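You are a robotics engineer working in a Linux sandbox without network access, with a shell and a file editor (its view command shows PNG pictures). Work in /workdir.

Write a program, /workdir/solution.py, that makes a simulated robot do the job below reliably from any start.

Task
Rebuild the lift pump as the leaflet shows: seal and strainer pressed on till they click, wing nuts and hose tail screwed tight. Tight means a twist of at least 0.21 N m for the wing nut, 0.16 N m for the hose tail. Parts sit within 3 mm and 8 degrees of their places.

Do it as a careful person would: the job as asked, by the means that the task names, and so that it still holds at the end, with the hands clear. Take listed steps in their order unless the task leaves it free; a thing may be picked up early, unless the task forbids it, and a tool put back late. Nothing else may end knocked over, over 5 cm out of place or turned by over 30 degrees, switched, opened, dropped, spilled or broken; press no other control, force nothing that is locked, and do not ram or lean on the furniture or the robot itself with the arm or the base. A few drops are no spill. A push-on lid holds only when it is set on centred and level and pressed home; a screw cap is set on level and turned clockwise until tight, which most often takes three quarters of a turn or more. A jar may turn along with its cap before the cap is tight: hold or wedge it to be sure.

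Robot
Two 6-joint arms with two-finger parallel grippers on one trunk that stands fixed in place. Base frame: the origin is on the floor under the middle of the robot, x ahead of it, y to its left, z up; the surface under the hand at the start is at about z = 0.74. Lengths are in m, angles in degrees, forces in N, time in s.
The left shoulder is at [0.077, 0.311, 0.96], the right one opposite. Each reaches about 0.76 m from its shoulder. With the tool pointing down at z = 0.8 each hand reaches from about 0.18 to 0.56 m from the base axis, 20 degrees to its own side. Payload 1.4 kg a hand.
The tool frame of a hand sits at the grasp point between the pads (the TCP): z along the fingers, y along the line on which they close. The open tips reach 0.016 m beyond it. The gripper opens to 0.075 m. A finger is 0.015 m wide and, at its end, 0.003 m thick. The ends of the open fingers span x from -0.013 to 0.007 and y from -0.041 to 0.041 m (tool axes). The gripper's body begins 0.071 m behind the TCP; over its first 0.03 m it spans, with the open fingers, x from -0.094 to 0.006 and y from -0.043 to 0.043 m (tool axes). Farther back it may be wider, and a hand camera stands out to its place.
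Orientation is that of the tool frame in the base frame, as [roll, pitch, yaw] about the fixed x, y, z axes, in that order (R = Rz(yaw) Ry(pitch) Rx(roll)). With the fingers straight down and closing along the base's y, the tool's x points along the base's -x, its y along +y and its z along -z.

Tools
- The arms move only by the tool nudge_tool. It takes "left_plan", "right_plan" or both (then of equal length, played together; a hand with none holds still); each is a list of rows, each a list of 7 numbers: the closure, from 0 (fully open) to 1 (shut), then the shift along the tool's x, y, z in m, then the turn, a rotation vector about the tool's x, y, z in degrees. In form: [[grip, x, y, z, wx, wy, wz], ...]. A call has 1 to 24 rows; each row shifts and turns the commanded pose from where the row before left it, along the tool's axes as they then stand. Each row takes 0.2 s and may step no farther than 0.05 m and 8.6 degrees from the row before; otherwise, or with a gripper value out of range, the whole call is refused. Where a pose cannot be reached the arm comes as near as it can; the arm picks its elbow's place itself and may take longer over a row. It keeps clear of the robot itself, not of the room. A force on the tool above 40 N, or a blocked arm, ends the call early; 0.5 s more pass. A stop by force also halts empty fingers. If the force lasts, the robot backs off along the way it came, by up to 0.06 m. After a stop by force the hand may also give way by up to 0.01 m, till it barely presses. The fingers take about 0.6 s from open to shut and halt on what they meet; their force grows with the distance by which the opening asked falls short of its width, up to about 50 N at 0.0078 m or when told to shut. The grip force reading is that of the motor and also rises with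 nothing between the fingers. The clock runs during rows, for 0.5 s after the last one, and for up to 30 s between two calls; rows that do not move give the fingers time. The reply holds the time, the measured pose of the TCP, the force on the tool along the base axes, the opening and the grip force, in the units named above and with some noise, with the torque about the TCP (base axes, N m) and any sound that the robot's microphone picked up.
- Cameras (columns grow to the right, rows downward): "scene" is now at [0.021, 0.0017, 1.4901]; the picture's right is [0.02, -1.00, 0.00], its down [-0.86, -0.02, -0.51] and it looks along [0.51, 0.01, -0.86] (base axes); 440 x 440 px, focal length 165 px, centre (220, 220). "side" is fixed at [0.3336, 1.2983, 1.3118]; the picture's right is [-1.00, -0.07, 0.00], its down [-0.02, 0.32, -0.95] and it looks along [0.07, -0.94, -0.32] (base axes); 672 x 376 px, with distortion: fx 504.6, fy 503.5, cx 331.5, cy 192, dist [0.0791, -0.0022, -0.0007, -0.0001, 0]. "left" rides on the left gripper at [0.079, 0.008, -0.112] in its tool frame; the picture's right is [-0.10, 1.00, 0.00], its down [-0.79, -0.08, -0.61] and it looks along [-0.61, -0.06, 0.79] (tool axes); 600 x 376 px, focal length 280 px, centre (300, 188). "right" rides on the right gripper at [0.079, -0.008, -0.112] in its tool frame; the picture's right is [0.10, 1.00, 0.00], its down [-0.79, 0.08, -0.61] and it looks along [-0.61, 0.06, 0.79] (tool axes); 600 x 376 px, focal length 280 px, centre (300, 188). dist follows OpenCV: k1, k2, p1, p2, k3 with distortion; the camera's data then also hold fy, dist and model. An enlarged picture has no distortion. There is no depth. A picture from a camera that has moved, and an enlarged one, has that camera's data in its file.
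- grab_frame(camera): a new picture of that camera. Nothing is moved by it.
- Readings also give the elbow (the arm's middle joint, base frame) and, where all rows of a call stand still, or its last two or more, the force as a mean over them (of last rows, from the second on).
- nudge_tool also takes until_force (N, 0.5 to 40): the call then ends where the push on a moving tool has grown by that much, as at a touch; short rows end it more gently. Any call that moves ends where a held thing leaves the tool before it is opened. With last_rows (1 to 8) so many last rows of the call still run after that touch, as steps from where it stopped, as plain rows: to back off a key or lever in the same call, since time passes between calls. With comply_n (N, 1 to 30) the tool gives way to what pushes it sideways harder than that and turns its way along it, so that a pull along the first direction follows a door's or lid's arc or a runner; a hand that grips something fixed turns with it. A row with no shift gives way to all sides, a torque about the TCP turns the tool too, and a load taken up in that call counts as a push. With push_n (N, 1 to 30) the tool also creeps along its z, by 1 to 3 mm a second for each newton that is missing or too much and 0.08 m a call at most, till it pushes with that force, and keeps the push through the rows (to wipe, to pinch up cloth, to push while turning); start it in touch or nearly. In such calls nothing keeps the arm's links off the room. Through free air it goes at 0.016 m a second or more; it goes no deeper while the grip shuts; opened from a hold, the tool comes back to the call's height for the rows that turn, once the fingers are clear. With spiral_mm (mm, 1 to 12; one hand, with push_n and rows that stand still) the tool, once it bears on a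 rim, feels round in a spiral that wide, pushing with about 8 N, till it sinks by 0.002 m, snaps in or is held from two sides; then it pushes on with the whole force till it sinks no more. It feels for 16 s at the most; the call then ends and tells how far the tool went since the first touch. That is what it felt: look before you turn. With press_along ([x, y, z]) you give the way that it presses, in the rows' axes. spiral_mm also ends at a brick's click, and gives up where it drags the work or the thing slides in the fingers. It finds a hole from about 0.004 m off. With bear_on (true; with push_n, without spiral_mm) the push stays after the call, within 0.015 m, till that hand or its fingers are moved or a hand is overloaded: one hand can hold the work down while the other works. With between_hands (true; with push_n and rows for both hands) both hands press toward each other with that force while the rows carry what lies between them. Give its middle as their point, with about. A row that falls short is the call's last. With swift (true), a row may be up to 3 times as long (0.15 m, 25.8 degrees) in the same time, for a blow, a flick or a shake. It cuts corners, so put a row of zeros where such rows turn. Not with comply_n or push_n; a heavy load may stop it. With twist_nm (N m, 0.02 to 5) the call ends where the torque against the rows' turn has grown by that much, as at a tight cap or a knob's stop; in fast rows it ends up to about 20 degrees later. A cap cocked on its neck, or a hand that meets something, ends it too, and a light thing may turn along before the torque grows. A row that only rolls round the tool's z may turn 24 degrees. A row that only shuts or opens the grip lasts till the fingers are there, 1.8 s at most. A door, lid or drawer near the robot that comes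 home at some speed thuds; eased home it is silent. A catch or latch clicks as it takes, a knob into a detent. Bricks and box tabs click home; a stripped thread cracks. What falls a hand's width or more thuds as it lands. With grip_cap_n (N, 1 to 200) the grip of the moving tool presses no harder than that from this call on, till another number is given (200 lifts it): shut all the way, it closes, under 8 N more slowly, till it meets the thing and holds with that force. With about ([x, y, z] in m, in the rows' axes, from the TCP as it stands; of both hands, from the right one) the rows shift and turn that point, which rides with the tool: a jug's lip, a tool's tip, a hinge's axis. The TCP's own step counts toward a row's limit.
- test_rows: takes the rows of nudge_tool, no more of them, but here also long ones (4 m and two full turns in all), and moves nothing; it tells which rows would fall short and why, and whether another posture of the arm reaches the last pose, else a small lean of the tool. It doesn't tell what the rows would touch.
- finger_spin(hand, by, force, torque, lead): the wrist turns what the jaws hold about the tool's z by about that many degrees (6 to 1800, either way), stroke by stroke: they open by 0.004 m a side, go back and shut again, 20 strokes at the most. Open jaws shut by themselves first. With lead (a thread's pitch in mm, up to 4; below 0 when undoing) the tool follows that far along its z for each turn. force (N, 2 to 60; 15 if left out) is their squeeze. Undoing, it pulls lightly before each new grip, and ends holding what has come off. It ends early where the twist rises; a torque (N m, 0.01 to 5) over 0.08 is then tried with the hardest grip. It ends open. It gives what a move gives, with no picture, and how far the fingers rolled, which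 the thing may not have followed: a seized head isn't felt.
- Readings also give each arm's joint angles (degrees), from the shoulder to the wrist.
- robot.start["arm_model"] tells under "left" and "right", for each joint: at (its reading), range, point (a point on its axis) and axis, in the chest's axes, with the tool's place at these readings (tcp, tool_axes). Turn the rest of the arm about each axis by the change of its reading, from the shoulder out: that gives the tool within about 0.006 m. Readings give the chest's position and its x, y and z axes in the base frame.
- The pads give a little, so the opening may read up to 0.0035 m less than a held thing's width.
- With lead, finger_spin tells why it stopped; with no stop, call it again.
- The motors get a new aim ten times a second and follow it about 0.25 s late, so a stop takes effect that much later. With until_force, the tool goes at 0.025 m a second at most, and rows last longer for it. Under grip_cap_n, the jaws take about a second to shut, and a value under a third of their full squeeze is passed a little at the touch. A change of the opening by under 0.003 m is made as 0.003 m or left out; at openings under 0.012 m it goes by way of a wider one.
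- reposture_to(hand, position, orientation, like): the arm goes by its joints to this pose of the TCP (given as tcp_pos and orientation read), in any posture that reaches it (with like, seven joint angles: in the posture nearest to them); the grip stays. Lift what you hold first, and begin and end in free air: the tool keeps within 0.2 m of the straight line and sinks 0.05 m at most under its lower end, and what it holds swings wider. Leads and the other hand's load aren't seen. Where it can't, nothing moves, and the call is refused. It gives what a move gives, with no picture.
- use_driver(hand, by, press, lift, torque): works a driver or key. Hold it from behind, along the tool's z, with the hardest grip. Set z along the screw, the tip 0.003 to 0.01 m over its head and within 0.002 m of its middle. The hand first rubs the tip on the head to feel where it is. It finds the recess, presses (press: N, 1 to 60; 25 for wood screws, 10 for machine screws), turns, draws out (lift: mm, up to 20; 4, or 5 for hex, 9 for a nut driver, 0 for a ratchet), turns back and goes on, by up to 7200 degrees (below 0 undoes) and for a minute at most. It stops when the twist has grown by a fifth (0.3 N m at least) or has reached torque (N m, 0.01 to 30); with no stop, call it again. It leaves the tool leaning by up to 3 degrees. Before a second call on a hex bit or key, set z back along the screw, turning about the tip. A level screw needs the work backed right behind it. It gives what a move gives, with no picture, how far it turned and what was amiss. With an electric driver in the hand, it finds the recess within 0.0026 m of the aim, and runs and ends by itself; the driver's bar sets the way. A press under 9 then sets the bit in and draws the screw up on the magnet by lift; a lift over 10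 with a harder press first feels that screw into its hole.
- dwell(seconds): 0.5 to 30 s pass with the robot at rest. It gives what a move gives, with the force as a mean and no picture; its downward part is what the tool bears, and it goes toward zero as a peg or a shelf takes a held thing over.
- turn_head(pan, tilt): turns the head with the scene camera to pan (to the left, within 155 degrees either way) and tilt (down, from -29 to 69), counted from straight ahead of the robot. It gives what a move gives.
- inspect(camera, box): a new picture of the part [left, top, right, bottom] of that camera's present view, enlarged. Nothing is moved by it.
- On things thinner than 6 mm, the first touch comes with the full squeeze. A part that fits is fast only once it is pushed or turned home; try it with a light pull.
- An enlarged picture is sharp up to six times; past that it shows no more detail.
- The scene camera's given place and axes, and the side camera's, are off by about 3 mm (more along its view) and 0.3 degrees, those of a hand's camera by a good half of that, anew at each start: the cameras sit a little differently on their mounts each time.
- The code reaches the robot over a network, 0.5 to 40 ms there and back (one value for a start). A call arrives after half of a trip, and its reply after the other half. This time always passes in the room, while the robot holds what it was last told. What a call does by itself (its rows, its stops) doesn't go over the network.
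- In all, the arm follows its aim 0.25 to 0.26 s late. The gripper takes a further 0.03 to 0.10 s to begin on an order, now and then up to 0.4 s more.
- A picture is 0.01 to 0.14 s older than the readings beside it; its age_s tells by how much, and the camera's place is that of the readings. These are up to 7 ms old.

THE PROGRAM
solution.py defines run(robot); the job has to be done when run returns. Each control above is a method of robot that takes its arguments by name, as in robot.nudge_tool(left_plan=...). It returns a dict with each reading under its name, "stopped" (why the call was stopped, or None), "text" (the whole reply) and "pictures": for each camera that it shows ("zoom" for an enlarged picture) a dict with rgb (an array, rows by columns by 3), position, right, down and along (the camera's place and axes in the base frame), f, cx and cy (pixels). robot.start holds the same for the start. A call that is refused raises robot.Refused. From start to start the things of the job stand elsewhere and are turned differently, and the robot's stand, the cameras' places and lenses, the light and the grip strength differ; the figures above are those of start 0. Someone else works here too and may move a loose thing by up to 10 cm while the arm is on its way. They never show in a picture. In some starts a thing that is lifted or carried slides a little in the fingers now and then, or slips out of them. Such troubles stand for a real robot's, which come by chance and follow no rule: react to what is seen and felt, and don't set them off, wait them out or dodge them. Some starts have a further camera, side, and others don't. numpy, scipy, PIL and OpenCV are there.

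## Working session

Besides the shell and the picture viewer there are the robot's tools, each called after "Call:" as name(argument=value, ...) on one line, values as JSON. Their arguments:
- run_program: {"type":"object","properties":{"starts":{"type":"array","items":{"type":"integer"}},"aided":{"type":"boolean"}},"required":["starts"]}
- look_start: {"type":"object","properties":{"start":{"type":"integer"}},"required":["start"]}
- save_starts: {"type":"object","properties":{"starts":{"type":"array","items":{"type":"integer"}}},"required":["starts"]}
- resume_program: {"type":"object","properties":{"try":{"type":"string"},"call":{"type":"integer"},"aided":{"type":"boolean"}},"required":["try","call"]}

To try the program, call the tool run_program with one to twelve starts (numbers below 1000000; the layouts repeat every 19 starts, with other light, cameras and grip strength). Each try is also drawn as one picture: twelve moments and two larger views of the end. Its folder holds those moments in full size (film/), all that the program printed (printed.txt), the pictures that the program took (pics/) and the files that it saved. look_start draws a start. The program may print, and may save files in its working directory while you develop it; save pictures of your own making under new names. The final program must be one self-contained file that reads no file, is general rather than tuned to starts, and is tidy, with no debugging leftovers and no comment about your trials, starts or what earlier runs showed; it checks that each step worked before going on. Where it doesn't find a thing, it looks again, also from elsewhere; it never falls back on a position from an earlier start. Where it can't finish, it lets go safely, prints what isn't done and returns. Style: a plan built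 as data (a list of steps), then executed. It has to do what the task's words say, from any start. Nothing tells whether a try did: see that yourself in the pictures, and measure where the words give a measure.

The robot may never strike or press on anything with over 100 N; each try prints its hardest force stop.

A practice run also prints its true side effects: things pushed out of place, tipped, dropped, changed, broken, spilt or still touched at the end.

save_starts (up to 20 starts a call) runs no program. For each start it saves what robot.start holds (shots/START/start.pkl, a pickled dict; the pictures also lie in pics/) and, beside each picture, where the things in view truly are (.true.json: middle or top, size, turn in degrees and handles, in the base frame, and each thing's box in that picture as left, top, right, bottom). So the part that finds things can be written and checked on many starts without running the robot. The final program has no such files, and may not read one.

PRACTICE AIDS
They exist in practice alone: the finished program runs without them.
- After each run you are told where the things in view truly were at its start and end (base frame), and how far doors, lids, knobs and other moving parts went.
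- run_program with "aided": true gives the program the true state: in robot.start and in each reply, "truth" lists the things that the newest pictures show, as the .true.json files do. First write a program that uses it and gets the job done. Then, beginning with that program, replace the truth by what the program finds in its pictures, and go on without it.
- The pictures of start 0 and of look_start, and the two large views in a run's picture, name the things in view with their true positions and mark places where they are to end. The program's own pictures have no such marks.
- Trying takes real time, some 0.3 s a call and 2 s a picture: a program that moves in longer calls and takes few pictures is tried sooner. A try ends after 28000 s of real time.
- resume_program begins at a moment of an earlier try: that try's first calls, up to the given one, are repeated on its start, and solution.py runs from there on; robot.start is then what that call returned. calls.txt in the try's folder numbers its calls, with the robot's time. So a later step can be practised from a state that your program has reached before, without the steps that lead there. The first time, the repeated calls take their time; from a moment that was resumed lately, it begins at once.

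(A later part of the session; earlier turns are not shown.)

```bash
cd /workdir/dev; cat kin.py models.py
```

```text
# ---------------------------------------------------------------- arm kinematics

JOINTS = [0, 1, 3, 4, 5, 6]


def camera_pose(shot):
    axes = np.stack([shot['right'], shot['down'], shot['along']], 1)
    return pose(np.array(shot['position']) * 1000, Rotation.from_matrix(axes).as_matrix())


def read_pose(reply, hand):
    R = Rotation.from_euler('xyz', reply[hand + '_orientation'], degrees=True).as_matrix()
    return pose(np.array(reply[hand + '_tcp_pos']) * 1000, R)


def tool_pose(p, yaw, tilt):
    """Fingers down, leaning by tilt toward the bearing yaw, the camera behind them."""
    return pose(p, rot(EZ * yaw) @ rot(-EY * tilt) @ np.diag([-1.0, 1.0, -1.0]))


class Chain:
    """Kinematics of an arm: a turret, three joints in its plane (as complex numbers), wrist yaw and roll."""

    def __init__(self, start, hand):
        model = start['arm_model'][hand]
        home = np.array(model['at'])[JOINTS]
        points, axes = np.array(model['point'])[JOINTS] * 1000, np.array(model['axis'])[JOINTS]
        self.low, self.high = np.array(model['range'])[JOINTS].T
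        self.base = pose(np.array(start['chest position']) * 1000, np.array(start['chest axes']).T) @ pose(points[0])
        wrist = points[5] + axes[5] * ((points[4] - points[5]) @ axes[5])
        x, _, z = apply(spin(-home[0] * axes[0, 2]), np.array([*points[1:4], wrist]) - points[0]).T
        self.shoulder = x[0] + 1j * z[0]
        self.bones = np.diff(x + 1j * z) * np.exp(1j * np.radians(np.cumsum(home[1:4])))
        self.wrist = np.array(model['tool_axes']) @ (wrist - np.array(model['tcp']) * 1000)

    def knuckles(self, q):
        bones = self.bones * np.exp(-1j * np.radians(np.cumsum(q[1:4])))
        return self.shoulder + np.r_[0, np.cumsum(bones)]

    def forward(self, q):
        wrist = self.knuckles(q)[3]
        R = rot(EY * sum(q[1:4])) @ rot(EX * (q[4] - 90)) @ rot(EZ * q[5])
        return self.base @ spin(q[0]) @ pose((wrist.real, 0, wrist.imag), R) @ pose(-self.wrist)

    def inverse(self, T):
        """Joint angles for one pose or an array of poses; NaN where out of reach."""
        T = inv(self.base) @ T @ pose(self.wrist)
        turret = np.arctan2(T[..., 1, 3], T[..., 0, 3])
        c, s = np.cos(turret)[..., None], np.sin(turret)[..., None]
        X, Y, Z = c * T[..., 0, :] + s * T[..., 1, :], c * T[..., 1, :] - s * T[..., 0, :], T[..., 2, :]
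        pitch = np.arctan2(X[..., 2], Z[..., 2]) % (2 * np.pi)
        span = X[..., 3] + 1j * Z[..., 3] - self.shoulder - self.bones[2] * np.exp(-1j * pitch)
        a, b = self.bones[:2]
        with np.errstate(invalid='ignore'):
            upper = np.angle(span) + np.arccos((abs(span) ** 2 + abs(a) ** 2 - abs(b) ** 2) / (2 * abs(span) * abs(a)))
            fore = np.angle(span - abs(a) * np.exp(1j * upper))
            first, second = np.angle(a) - upper, np.angle(b) - fore
            return np.degrees(np.stack([turret, first, second - first, pitch - second,
                                        np.arccos(Y[..., 2]), np.arctan2(Y[..., 0], Y[..., 1])], -1))

    def leeway(self, q):
        """Degrees to the nearest joint limit, the stretched elbow included."""
        stretched = np.degrees(np.angle(self.bones[1] / self.bones[0]))
        room = np.minimum(q - self.low, self.high - q).min(-1)
        return np.nan_to_num(np.minimum(room, (q[..., 2] - stretched - 15) / 2), nan=-99)

    def load(self, q):
        """Rough torques of gravity about the joints, in N m."""
        T = inv(self.base @ spin(q[0])) @ self.forward(q)
        r = self.knuckles(q).real
        hand = apply(T, (-35, 0, -100))
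        masses, reach = np.array([1.5, 1.0, 0.85, 0.75]), np.r_[(r[:-1] + r[1:]) / 2, hand[0]]
        torque = 0.75 * np.cross(hand - (r[3], 0, hand[2]), -EZ)
        return 0.00981 * np.r_[0, [masses[i:] @ (reach[i:] - r[i]) for i in range(3)],
                               torque @ rot(EY * sum(q[1:4]))[:, 0], torque @ T[:3, 2]]


# ---------------------------------------------------------------- the kit and the hand

TABLE_TOP, BOARD_TOP = 740.0, 754.0
STUDS = (-90, 30, 150)
STUD_CIRCLE, STUD_TOP = 44.0, 85.7
OUTLET = (0.0, 62.0)

BOARD = Shape(
    box((-125, 125), (-290, 290), (TABLE_TOP - BOARD_TOP, 0)),
    *[tube(0, 2.3, -1, 5.4, (-75, y)) for y in (-110, -172, -234)],
    tube(7.2, 11.3, -1, 8.7, (-75, 245)), tube(0, 9.3, -1, 3.5, (50, 255)), tube(0, 19.8, -1, 3.5, (50, -150)))

PUMP = Shape(
    box((-46.2, 46.2), (-54.7, 54.7), (0, 6.8)),
    *[box(xs, (-64.4, 64.4), (0, 6.3)) for xs in ((-54.4, -46.3), (46.3, 54.4))],
    *[box((-54.4, 54.4), ys, (0, 6.3)) for ys in ((-64.4, -56.4), (56.4, 64.4))],
    Lathe([(0, 6), (36, 6), (36, 48.2), (33.9, 50.3), (0, 50.3)]),
    Lathe([(0, 49), (28.9, 49), (28.9, 66), (22, 66), (22, 56.4), (0, 56.4)]),
    Lathe([(0, 55), (3.95, 55), (3.95, 79), (0, 79)], rings=()),
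    tube(0, 13, 50.4, 73.8, OUTLET), tube(8.25, 9.9, 73, 84.1, OUTLET), box((-7.9, 7.9), (25, 52), (50.4, 64)),
    *[solid for a in STUDS for solid in (
        tube(0, 7.9, 50.4, 66, polar(STUD_CIRCLE, a)), box((25, STUD_CIRCLE), (-6.9, 6.9), (50.4, 66), a),
        Lathe([(0, 65), (2.9, 65), (2.9, STUD_TOP - 0.9), (2, STUD_TOP), (0, STUD_TOP)], polar(STUD_CIRCLE, a), (3,)))])

KIT = Shape(*PUMP.solids, *BOARD.solids)
POSTS = Shape(tube(0, 9, -1, 7, (-75, 115)), tube(0, 14, -1, 7, (-75, 180)),
              box((3, 67), (155, 161), (-1, 8)), box((3, 67), (189, 195), (-1, 8)))
STAND = box((-120, 164), (-455, 455), (800, 860))


def ears(width, height):
    return [solid for a in STUDS for solid in (tube(3.6, 8, 0, height, polar(STUD_CIRCLE, a)),
                                               box((26, 39), (-width / 2, width / 2), (0, height), a))]


def vanes():
    solids = []
    for turn in range(0, 360, 60):
        line = [polar(r, a + turn) for r, a in ((7, 38), (13.5, 43.8), (19.7, 56.4))]
        for p, q in zip(line, line[1:]):
            side = np.cross(unit(q - p), EZ) * 0.76
            solids.append(Convex([end + s * side + z * EZ for end in (p, q) for s in (-1, 1) for z in (1, 9.3)]))
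    return solids


PAD_SPOTS = [(-3.5, 10), (-2, 7), (-1, 5), (0, 3.5), (0, 2.5), (3, 5), (3, 3), (-3, 3.5)]


class Part:
    """A kind of loose part, upright on its origin.

    colour: its tint and how far that varies.
    period: the turn about z after which it is the same (15 stands for round).
    pinches: the ways to hold it, as (a frame between the pads with y across them, width).
    rests: the tilts about x at which it can lie on a flat top.
    """

    def __init__(self, name, solids, colour, period, pinches, rests=(0,), squeeze=50):
        self.name, self.shape, self.period, self.squeeze = name, Shape(*solids), period, squeeze
        self.tint, self.tint_spread = np.array(colour)
        self.points = np.vstack([solid.edges(1e4 * EX, 2.0)[0] for solid in solids])
        self.middle = np.array([0, 0, self.points[:, 2].max() / 2])
        self.radius = norm(self.points - self.middle).max()
        self.spins = np.array([spin(a) for a in range(0, 360, period)])
        self.rests = {tilt: self.resting(rot(EX * tilt)) for tilt in rests}
        tilts = range(-30, 61, 10) if len(rests) == 1 else range(-170, 181, 10)
        self.grasps = [Grasp(at @ tool_pose((0, 0, 0), 0, tilt), width, *spot)
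                       for at, width in pinches for tilt in tilts for spot in PAD_SPOTS]

    def resting(self, R):
        """Its pose when turned by R, with its lowest point at z = 0 and its middle over the origin."""
        x, y, _ = R @ self.middle
        return pose((-x, -y, -(self.points @ R[2]).min()), R)


class Grasp:
    """The tool's pose in a part's frame when the pinch lies on the pads at x, so deep behind their tips."""

    def __init__(self, pinch, width, x, depth):
        self.T, self.width, self.spot = pinch @ pose((-x, 0, depth - 16)), width, np.array([x, 0, 16 - depth])
        self.margin = min(depth, 6.5 - x, 0.7 * (x + 4 + depth))


def across(width, height, yaws=(0,), at=(0, 0)):
    return [(pose((at[0], at[1], height)) @ spin(yaw), width) for yaw in yaws]


def lengthwise(length):
    return [(pose((0, 0, length / 2), rot(EX * side)), length) for side in (-90, 90)]


WING = [(5.2, 2.7), (12.6, 6.4), (14.4, 12.6), (13.4, 18.9), (8.7, 19), (4.8, 8)]
GREY, RED, GREEN = ((-0.14, 0.3), (0.055, 0.06)), ((0.63, 0.06), (0.12, 0.08)), ((-0.76, -0.22), (0.14, 0.1))
YELLOW, BRASS = ((0.02, -0.75), (0.07, 0.25)), ((0.15, -0.7), (0.1, 0.22))
BARBS = [(7, 13), (7, 18.5), (8, 18.5), (7, 24.2), (8, 24.2), (7, 29.8), (8, 29.8), (7, 35.5)]

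SEAL = Part('seal', [Lathe([(4.25, 0), (10, 0), (10, 2.65), (10, 4.74), (10, 7.5), (5, 7.5), (4.25, 6.75)])],
            GREY, 15, across(20, 5.5), (0, 90))
IMPELLER = Part('impeller', [tube(4.22, 20, 0, 2.25), tube(4.22, 8, 1, 15), box((-4, 4), (-4.9, -2.87), (1, 14.999)), *vanes()],
                GREY, 360, across(16, 13.5, range(0, 360, 15)))
GASKET = Part('gasket', [tube(22, 29, 0, 3.5), *ears(10, 3.5)],
              RED, 120, across(16, 3, (-110, -90, -70, 70, 90, 110), (0, -STUD_CIRCLE)))
COVER = Part('cover', [Lathe([(9.9, 0), (29, 0), (29, 6.5), (26.8, 6.5), (26.8, 9.6), (13.9, 9.6), (13.9, 23.5), (9.9, 23.5)]),
                       *ears(12, 6.5)],
             GREY, 120, across(27.8, 18, range(0, 120, 15)))
NUT = Part('wing nut', [tube(3.3, 7, 0, 8.5), *[Convex([(s * x, y, z) for x, z in WING for y in (-2.2, 2.2)]) for s in (-1, 1)]],
           GREY, 180, across(14, 6) + across(28.8, 12.6, [90]), (0, 90, 115))
STRAINER = Part('strainer', [Lathe([(0, 12.5), (14.4, 12.5), (14.4, 1), (15.2, 0), (17, 0), (17, 19.5), (14.5, 22), (0, 22)])],
                YELLOW, 15, across(34, 11), (0, 90, 180))
POPPET = Part('poppet', [Lathe([(0, 0), (6, 0), (7, 1), (7, 14.7), (4, 17.8), (4, 37), (3, 38), (0, 38)])],
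              GREEN, 15, across(8, 31), (0, 90))
TAIL = Part('hose tail', [Lathe([(4.7, 10), (10.5, 10), (10.5, 0), (14.7, 0), (14.7, 8), (14.7, 13), *BARBS, (4.7, 35.5)],
                                rings=(0, 2, 3, 4, 5, 13, 14))],
            BRASS, 15, across(29.4, 8) + across(16, 27), (0, 107))

FINGER = [(16, -4, 2.7), (-13, -32, 7.4), (-48, -94, 22), (-62, -94, 26)]


def hand_shape(opening):
    """What the hand hides from its own camera."""
    solids = [box((-94, 8), (-70, 70), (-110, -60), drawn=False)]
    for side in (-1, 1):
        cuts = [[(x, side * (opening / 2 + y), z) for x in (back, 6.5) for y in (-0.3, thick + 0.5)] for z, back, thick in FINGER]
        solids += [Convex(a + b, drawn=False) for a, b in zip(cuts, cuts[1:])]
    return Shape(*solids)


def open_fingers():
    """The edges that the hand's camera sees of the wide open fingers."""
    outer = [(6.4, 39.7, 13.7), (6.4, 44.5, -12.8), (6.4, 59.3, -48)]
    inner = [(6.4, 37, 13.7), (-6.5, 37, 13.7), (-40.5, 38.4, -27)]
    return Shape(*[Wire(np.array(outer[::-1] + inner) * (1, side, 1)) for side in (-1, 1)])


@functools.lru_cache(None)
def hand_balls(opening):
    """Balls (x, y, z, radius) in the tool frame that stand for the hand when clearances are reckoned."""
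    zs, backs, thicks = np.array(FINGER[::-1]).T
    balls = [(86, y, -120, 12) for y in (-8, 8)] + [(x, 0, -116, 10) for x in (10, 35, 60)]
    balls += [(x, y, -82, 20) for x in (-80, -45, -10) for y in (-45, -15, 15, 45)]
    balls += [(-50, 0, -120, 36), (-44, 0, -185, 70)]
    for z in (16, 14.5, 12, 8, 4, 0, -5, -11, -18, -26, -35, -45, -58):
        back, thick, step = np.interp(z, zs, backs), np.interp(z, zs, thicks), 3 + (16 - z) / 7
        for x in np.linspace(back + (z == 16), 6.5 - 1.5 * (z == 16), int((6.5 - back) / step) + 2):
            balls += [(x, side * (opening / 2 + y), z, (step - 3) / 3) for side in (-1, 1) for y in (0, thick)]
    return np.array(balls)
```

```bash
cd /workdir/dev; cat arm.py plan.py
```

```text
# ---------------------------------------------------------------- one arm, calibrated by its own camera

FULL_OPENING = 75.0
FRICTION = np.array([0.15, 0.33, 0.25, 0.2, 0.22, 0.22])
STIFFNESS = np.array([70, 70, 70, 14, 10, 10.0])
ELBOW_KNEES = np.array([66, 56, 46])
# What parts the true pose from the reading: joint offsets, sag under weight, backlash, the stand, the
# camera's mount, a rest that holds only near the present posture, and a drift as the elbow stretches.
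ERROR_MEAN = np.r_[[0] * 6, 0, 0.02, 0, 0.3, 0.6, 0, -0.15, -0.04, -0.01, -0.03, -0.06, -0.06, [0] * 27]
ERROR_SPREAD = np.r_[1, 1, 1, 3.5, 2, 2, 0, 0.06, 0.1, 0.3, 0.6, 0.8, [0.04] * 6, 14, 7, 5, 0.7, 1, 0.7,
                     [1.6] * 3, [0.2] * 3, [0.45] * 3, [0.08] * 3, [0.25, 0.15, 0.06] * 3]
MOUNT, REST = slice(24, 30), slice(30, 36)


class Trouble(Exception):
    """A step that went otherwise than planned."""


class Arm:
    """Poses given to it and told by it are the true ones of the fingers, in the bench's frame."""

    def __init__(self, robot, hand):
        self.robot, self.hand = robot, hand
        self.chain = Chain(robot.start, hand)
        self.view = robot.start['pictures'][hand]
        self.lens = inv(read_pose(robot.start, hand)) @ camera_pose(self.view)
        self.error, self.cov = ERROR_MEAN.copy(), np.diag(ERROR_SPREAD ** 2)
        self.q = self.aim = self.chain.inverse(read_pose(robot.start, hand))
        self.way, self.trim = np.zeros(6), np.zeros(6)
        self.closure, self.cap, self.adrift, self.wood = 0.0, 200.0, False, None
        self.note(robot.start)

    def tool(self, q=None, error=None):
        q, error = self.q if q is None else q, self.error if error is None else error
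        offset, sag, slack, stand, _, rest = error[:36].reshape(6, 6)
        T = self.chain.forward(q + offset + sag * self.chain.load(q + offset) + slack * self.way)
        T = moved(self.chain.base, stand) @ inv(self.chain.base) @ T @ moved(np.eye(4), rest)
        return shifted(T, np.maximum(ELBOW_KNEES - q[2], 0) @ error[36:].reshape(3, 3))

    def mount(self, error=None):
        return moved(np.eye(4), (self.error if error is None else error)[MOUNT]) @ self.lens

    def camera(self, error=None):
        return self.tool(None, error) @ self.mount(error)

    def rough_joints(self, T, rounds=1):
        """Joint readings for one tool pose or an array of them, but for sag and backlash."""
        offset, _, _, stand, _, rest = self.error[:36].reshape(6, 6)
        level = self.chain.base @ inv(moved(self.chain.base, stand))
        T, drift = T @ inv(moved(np.eye(4), rest)), np.zeros(np.shape(T))
        for _ in range(rounds + 1):
            q = self.chain.inverse(level @ (T - drift)) - offset
            drift[..., :3, 3] = np.maximum(ELBOW_KNEES - q[..., 2:3], 0) @ self.error[36:].reshape(3, 3)
            if not drift.any():
                break
        return q

    def joints(self, T, way=None):
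        offset, sag, slack = self.error[:18].reshape(3, 6)
        q = self.rough_joints(T, 6)
        if np.isnan(q).any():
            raise Trouble('a pose is out of reach')
        return q - sag * self.chain.load(q + offset) - slack * (self.way if way is None else way)

    def note(self, reply):
        """Take in the readings of a reply."""
        q = self.chain.inverse(read_pose(reply, self.hand))
        decay = np.ones(len(self.error))
        decay[REST] = np.exp(-norm(q - self.q) / 25)
        self.error = self.error * decay
        self.cov = self.cov * np.outer(decay, decay) + np.diag((1 - decay ** 2) * ERROR_SPREAD ** 2)
        self.q, self.reply = q, reply
        self.opening = reply[self.hand + '_opening'] * 1000
        return reply

    def rows(self, path, pace):
        """Rows that lead the motors' aim through path: joint angles, or a number for a new closure."""
        rows, limit = [], np.array([49.5, 8.55]) * pace
        for goal in path:
            if np.isscalar(goal):
                self.closure, goal = float(goal), self.aim
            for count in range(1, 200):
                poses = [self.chain.forward(q) for q in np.linspace(self.aim, goal, count + 1)]
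                steps = np.array([gap(np.eye(4), inv(a) @ b) for a, b in zip(poses, poses[1:])]).round(5)
                if (norm(steps.reshape(-1, 2, 3)) < limit).all() and np.abs(goal - self.aim).max() < 14 * pace * count:
                    break
            rows += [[self.closure, *(step[:3] / 1000).tolist(), *step[3:].tolist()] for step in steps]
            self.way, self.aim = np.clip(self.way + (goal - self.aim) / FRICTION, -1, 1), goal
        return rows

    def run(self, path, pace=1.0, **options):
        """Aim the motors along path at a pace of up to 3."""
        rows = self.rows(path, pace)
        if pace > 1:
            options['swift'] = True
        for first in range(0, len(rows), 24):
            reply = self.note(self.robot.nudge_tool(**{self.hand + '_plan': rows[first:first + 24]}, **options))
            if reply['stopped'] or 'short' in reply['text']:
                self.aim, self.adrift = self.q, True
                break
        return reply

    def regain(self):
        """In free air: make the motors' aim known again after a call that ended early."""
        if self.adrift:
            T = self.chain.forward(self.aim)
            self.note(self.robot.reposture_to(
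                hand=self.hand, position=(T[:3, 3] / 1000).tolist(),
                orientation=Rotation.from_matrix(T[:3, :3]).as_euler('xyz', degrees=True).tolist()))
            self.adrift = False

    def follow(self, path, pace=1.0, ease=True, **options):
        """Bring the motors through path, aiming ahead by what friction takes, and come to rest gently."""
        way, q, aims = self.way, self.q, []
        last = path[-1] - [q, *path][-2]
        size = np.abs(last).max()
        brakes = [path[-1] - last * short / size for short in (1.3, 0.4) if ease and size > 1.5 * short]
        for goal in [*path[:-1], *brakes, path[-1]]:
            way, q = np.clip(way + (goal - q) / FRICTION, -1, 1), goal
            aims.append(goal + FRICTION * way)
        return self.run(aims, pace, **options)

    def line(self, A, B, step=25.0):
        d = gap(A, B)
        count = int(max(norm(d[:3]) / step, norm(d[3:]) / 8)) + 1
        return [self.joints(moved(A, d * i / count)) for i in range(1, count + 1)]

    def glide(self, T, step=25.0, **options):
        return self.follow(self.line(self.tool(), T, step), **options)

    def settle(self, T, within, tries=6):
        """Come down on T, each joint from one side, again and again till the tool is within so many mm."""
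        drop = self.joints(T) - self.joints(shifted(T, 8 * EZ))
        way = np.where(np.abs(drop) > 0.1, np.sign(drop), 1)
        run_up = way * np.maximum(np.abs(drop), 0.9)
        for _ in range(tries):
            goal = self.joints(T, way)
            aim = goal + (FRICTION + self.trim) * way
            self.run([aim - run_up * share - 2 * FRICTION * way * (share == 1) for share in (1, 1, 0.6, 0.3, 0)])
            self.trim = np.clip(self.trim + 0.5 * (goal - self.q) * way, -0.4, 0.6)
            miss = gap(self.tool(), T)
            if norm(miss[:3] * (1, 1, 0.5)) < within:
                break
        return miss

    def lead(self, force, torque=(0, 0, 0)):
        """How far the aim must lead the joints for the tool to exert a force and a torque."""
        here = self.chain.forward(self.q)
        J = np.array([gap(here, self.chain.forward(self.q + d)) / 0.01 for d in 0.01 * np.eye(6)])
        return np.degrees(J @ np.r_[np.degrees(force) / 1000, torque] / STIFFNESS)

    def shift(self, d, steps=1, **options):
        """Move the motors' aim on by what takes the tool d further."""
        T = self.tool()
        start = self.aim - self.joints(T)
        return self.run([start + self.joints(shifted(T, d * i / steps)) for i in range(1, steps + 1)], **options)

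    def grip(self, opening, force=None):
        """Open to so many mm, or (opening 0) shut with the force."""
        self.closure = float(np.clip(1 - opening / FULL_OPENING, 0, 1))
        cap = 200.0 if force is None or force >= 50 else float(force)
        options = {} if cap == self.cap else {'grip_cap_n': cap}
        self.cap = cap
        return self.run([self.aim], **options)

    def look(self, point=None, radius=0.0):
        """A picture by the hand's camera, enlarged to a ball round point if one is given."""
        here = Picture(self.view, self.camera())
        half = 0 if point is None else np.clip(radius * here.f / max(here.local(point)[2], 60), 31, 188)
        if point is None or half == 188:
            shot = self.robot.grab_frame(camera=self.hand)['pictures'][self.hand]
        else:
            half = half * here.size / here.size[1]
            middle = np.clip(here.project(point), half, here.size - half)
            box = np.round(np.r_[middle - half, middle + half]).astype(int).tolist()
            shot = self.robot.inspect(camera=self.hand, box=box)['pictures']['zoom']
        self.q = self.chain.inverse(camera_pose(shot) @ inv(self.lens))
        return Picture(shot, self.camera(), self.wood)

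    def learn(self, pictures, shape, T, place, others=(), least=0.4):
        """Correct the arm's errors by pictures of a shape known to be at T; place(error) is the camera's pose."""
        at = place(self.error)
        pictures = [picture.but(at=at) for picture in pictures]

        def seeming(error):
            return gap(T, at @ inv(place(error)) @ T)

        H = np.array([seeming(self.error + d) / 0.01 for d in 0.01 * np.eye(len(self.error))]).T
        widest = min(pictures, key=lambda picture: picture.f)
        surprise = np.zeros(len(self.error))
        surprise[REST] = 5, 5, 5, 0.5, 0.5, 0.5
        for cov, needed in ((self.cov, least), (self.cov + np.diag(surprise ** 2), least + 0.1)):
            S = H @ cov @ H.T + spread(0.02, 0.005)
            doubt = np.sqrt(np.trace(S[:3, :3])) * widest.f / norm(T[:3, 3] - at[:3, 3])
            guess = T
            if doubt > 3:
                rolls = (0,) if doubt < 20 else (-6, -4, -2, 0, 2, 4, 6)
                guesses = [moved(T, np.r_[0, 0, 0, at[:3, 2] * a]) for a in rolls]
                found = search(widest.shrunk(3), shape, guesses, min(doubt, 27), others)
                guess = fit([widest], shape, found[0][1], T, S, others, (8, 5, 3)).T if found else T
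            result = fit(pictures, shape, guess, T, S, others, (8, 5, 3, 3))
            d, weight = gap(T, result.T), np.linalg.inv(S)
            if result.share > needed and d @ weight @ d < 50:
                gain = cov @ H.T @ weight
                for _ in range(3):
                    self.error = self.error + gain @ (d - seeming(self.error))
                self.cov = cov - gain @ (S - np.linalg.inv(result.info + weight)) @ gain.T
                return True
        return False


# ---------------------------------------------------------------- the bench, and ways to move things on it

HOVER = 45.0


class Thing:
    def __init__(self, part, T):
        self.part, self.T = part, T

    @property
    def middle(self):
        return apply(self.T, self.part.middle)


class Bench:
    """Where the kit, the parts and the clutter are."""

    CELL = 5
    MAP = grid(range(130, 801, CELL), range(-480, 481, CELL), [TABLE_TOP])[:, :, 0]

    def __init__(self, board):
        self.board, self.loose, self.built = board, [], []
        self.table_tint, self.open_ground = np.zeros(2), np.full(self.MAP.shape[:2], 999.0)

    def map_clutter(self, picture):
        """Clutter is whatever large thing hides the table, the kit apart."""
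        P = self.MAP.reshape(-1, 3)
        tint = picture.tint(picture.sample(picture.project(self.MAP)))
        kit = picture.hidden(P - EZ, [(KIT, self.board)]).reshape(tint.shape[:2])
        beside = ndimage.distance_transform_edt(~kit) * self.CELL
        self.table_tint = np.median(tint[(beside > 15) & (beside < 50)], 0)
        clear = (beside < 12) | (norm(tint - self.table_tint) < 0.13)
        beyond_front = np.maximum.accumulate(ndimage.binary_opening(clear, iterations=2), axis=0)
        covered = ndimage.binary_closing(np.pad(beyond_front & ~clear, 3, 'edge'))[3:-3, 3:-3]
        core = ndimage.distance_transform_edt(covered) * self.CELL > 42
        if core.any():
            clutter = ndimage.binary_dilation(core, iterations=17, mask=covered)
            self.open_ground = (ndimage.distance_transform_edt(~clutter) - ndimage.distance_transform_edt(clutter)) * self.CELL

    def from_clutter(self, P):
        """How far the places under the points P are from the foot of the clutter."""
        return ndimage.map_coordinates(self.open_ground, (P - self.MAP[0, 0])[:, :2].T / self.CELL, order=1, mode='nearest')

    def clutter(self, P):
        """Distance from the clutter, which is taken to rise like a steep heap."""
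        return 0.55 * (P[:, 2] - TABLE_TOP) + 0.84 * self.from_clutter(P) - 5

    def seat(self, x, y, z):
        return self.board @ pose((x, y, z))

    def ground(self, P):
        """Height of the table, the board or what is fixed on it, under the points P."""
        P = apply(inv(self.board), np.atleast_2d(P))
        height = np.full(len(P), TABLE_TOP)
        for solid in BOARD.solids + POSTS.solids:
            top = solid.edges(1e4 * EX, 50.0)[0][:, 2].max()
            P[:, 2] = top - 0.1
            height = np.where(solid.distance(P) < 0, np.maximum(height, BOARD_TOP + top), height)
        return height

    def clearance(self, balls, T, but=None):
        """The least gap between balls that ride on T and anything else."""
        P, r = apply(T, balls[:, :3]), balls[:, 3]
        gaps = np.min([P[:, 2] - TABLE_TOP, STAND.distance(P), self.clutter(P)], 0)
        low = P[:, 2] - r < BOARD_TOP + 35
        shapes = [(BOARD, self.board, low), (POSTS, self.board, low),
                  (PUMP, self.board, norm(P - apply(self.board, 40 * EZ)) - r < 115)]
        shapes += [(thing.part.shape, thing.T, norm(P - thing.middle) - r < thing.part.radius + 25)
                   for thing in self.loose + self.built if thing is not but]
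        for shape, at, near in shapes:
            if near.any():
                gaps[near] = np.minimum(gaps[near], shape.distance(apply(inv(at), P[near])))
        return (gaps - r).min()

    def route(self, arm, goal, balls):
        """Joint angles from where the arm is to goal, lifted at the shoulder as far as is needed."""
        ends = [(T[:3, 3], self.clearance(balls, T)) for T in (arm.tool(), arm.tool(goal))]
        best, best_path = -np.inf, None
        for lift in (0, 3, 6, 10, 15, 21, 28):
            corners = [arm.q, arm.q - lift * np.eye(6)[1], goal - lift * np.eye(6)[1], goal] if lift else [arm.q, goal]
            spare = np.inf
            for a, b in zip(corners, corners[1:]):
                for q in np.linspace(a, b, int(norm(b - a) / 5) + 2)[1:]:
                    T = arm.tool(q)
                    wanted = min(22, *[room + 0.25 * norm(T[:3, 3] - end) for end, room in ends])
                    spare = min(spare, self.clearance(balls, T) - wanted)
            if spare > -2:
                return corners[1:]
            if spare > best:
                best, best_path = spare, corners[1:]
        if best < -15:
            raise Trouble('no free way for the arm')
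        return best_path


def effort(arm, T):
    """How awkward tool poses are for the arm, with the hover above each; infinite where out of reach."""
    q = arm.rough_joints(T)
    leeway = np.minimum(arm.chain.leeway(q), arm.chain.leeway(arm.rough_joints(pose(HOVER * EZ) @ T)))
    tilt = np.degrees(np.arctan2(-T[..., 2, 0], -T[..., 2, 2]))
    cost = (((tilt - 15) / 22) ** 2 + (T[..., 2, 1] / 0.15) ** 2 + (np.maximum(0, 20 - leeway) / 8) ** 2
            + (q[..., 5] / 70) ** 2 + ((q[..., 4] - 90) / 40) ** 2)
    return np.where((leeway > 4) & (np.abs(T[..., 2, 1]) < 0.6) & (tilt > -45) & (tilt < 80), cost, np.inf)


class Move:
    """Take a thing with grasp at the tool pose start and set it down, or fit it, at the tool pose end."""

    def __init__(self, arm, grasp, start, end, last):
        self.arm, self.grasp, self.start, self.end, self.last = arm, grasp, start, end, last


def approach_opening(grasp):
    return min(grasp.width + 14, FULL_OPENING)


def choose(bench, arms, thing, goal, stops=(), near=None):
    """The first Move of the easiest chain that brings thing to goal, directly or by way of the poses in stops."""
    part, places = thing.part, [thing.T, goal, *stops]
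    G = np.array([grasp.T for grasp in part.grasps])
    shallow = np.array([(8 - grasp.margin) ** 2 / 9 for grasp in part.grasps])
    holds = part.spins[:, None] @ G
    place, hold, tool, cost = [], [], [], []
    for i, at in enumerate(places):
        turned = (holds[..., :3, 1] @ at[2, :3], holds[..., :3, 2] @ at[2, :3])
        s, g = np.nonzero((np.abs(turned[0]) < (0.6 if i == 0 else 0.05)) & (turned[1] < -0.17))
        T = at @ holds[s, g]
        for a, arm in enumerate(arms):
            c = effort(arm, T) + shallow[g] + 1
            if i == 0 and near is not None:
                c = c + np.degrees(np.arccos(np.clip(((T[:, :3, :3] * near[:3, :3]).sum((1, 2)) - 1) / 2, -1, 1))) / 20
            ok = np.isfinite(c)
            place.append(np.full(ok.sum(), i))
            hold.append(a * len(G) + g[ok])
            tool.append(T[ok])
            cost.append(c[ok])
    place, hold, tool, cost = (np.concatenate(x) for x in (place, hold, tool, cost))
    checked = np.zeros(len(cost), bool)

    def sound(k):
        grasp = part.grasps[hold[k] % len(G)]
        balls = hand_balls(grasp.width + 2)
        if (part.shape.distance(apply(grasp.T, balls[:, :3])) - balls[:, 3]).min() < 0.5:
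            cost[hold % len(G) == hold[k] % len(G)] = np.inf
            return False
        balls = hand_balls(grasp.width + 5 if place[k] == 1 else approach_opening(grasp))
        room = min(bench.clearance(balls, tool[k], thing), bench.clearance(balls, shifted(tool[k], HOVER * EZ), thing),
                   bench.clearance(hand_balls(grasp.width - 2), tool[k], thing))
        cost[k] += np.inf if room < 0.2 else 2 * max(0, 2 - room) ** 2
        checked[k] = True
        return room >= 2

    for _ in range(4000):
        to_go = np.r_[np.inf, 0, np.full(len(stops), np.inf)]
        for _ in range(3 if len(stops) else 1):
            in_hand = np.full(len(arms) * len(G), np.inf)
            np.minimum.at(in_hand, hold, cost + to_go[place])
            np.minimum.at(to_go, place[place > 1], (cost + in_hand[hold] + 4)[place > 1])
        chain, at = [], 0
        while at != 1 and len(chain) < 8:
            taking = np.where(place == at, cost + in_hand[hold], np.inf)
            if not np.isfinite(taking).any():
                return None
            take = taking.argmin()
            put = np.where(hold == hold[take], cost + to_go[place], np.inf).argmin()
            chain, at = chain + [take, put], place[put]
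        if all(checked[k] or sound(k) for k in chain):
            take, put = chain[:2]
            return Move(arms[hold[take] // len(G)], part.grasps[hold[take] % len(G)], tool[take], tool[put], place[put] == 1)
    return None
```

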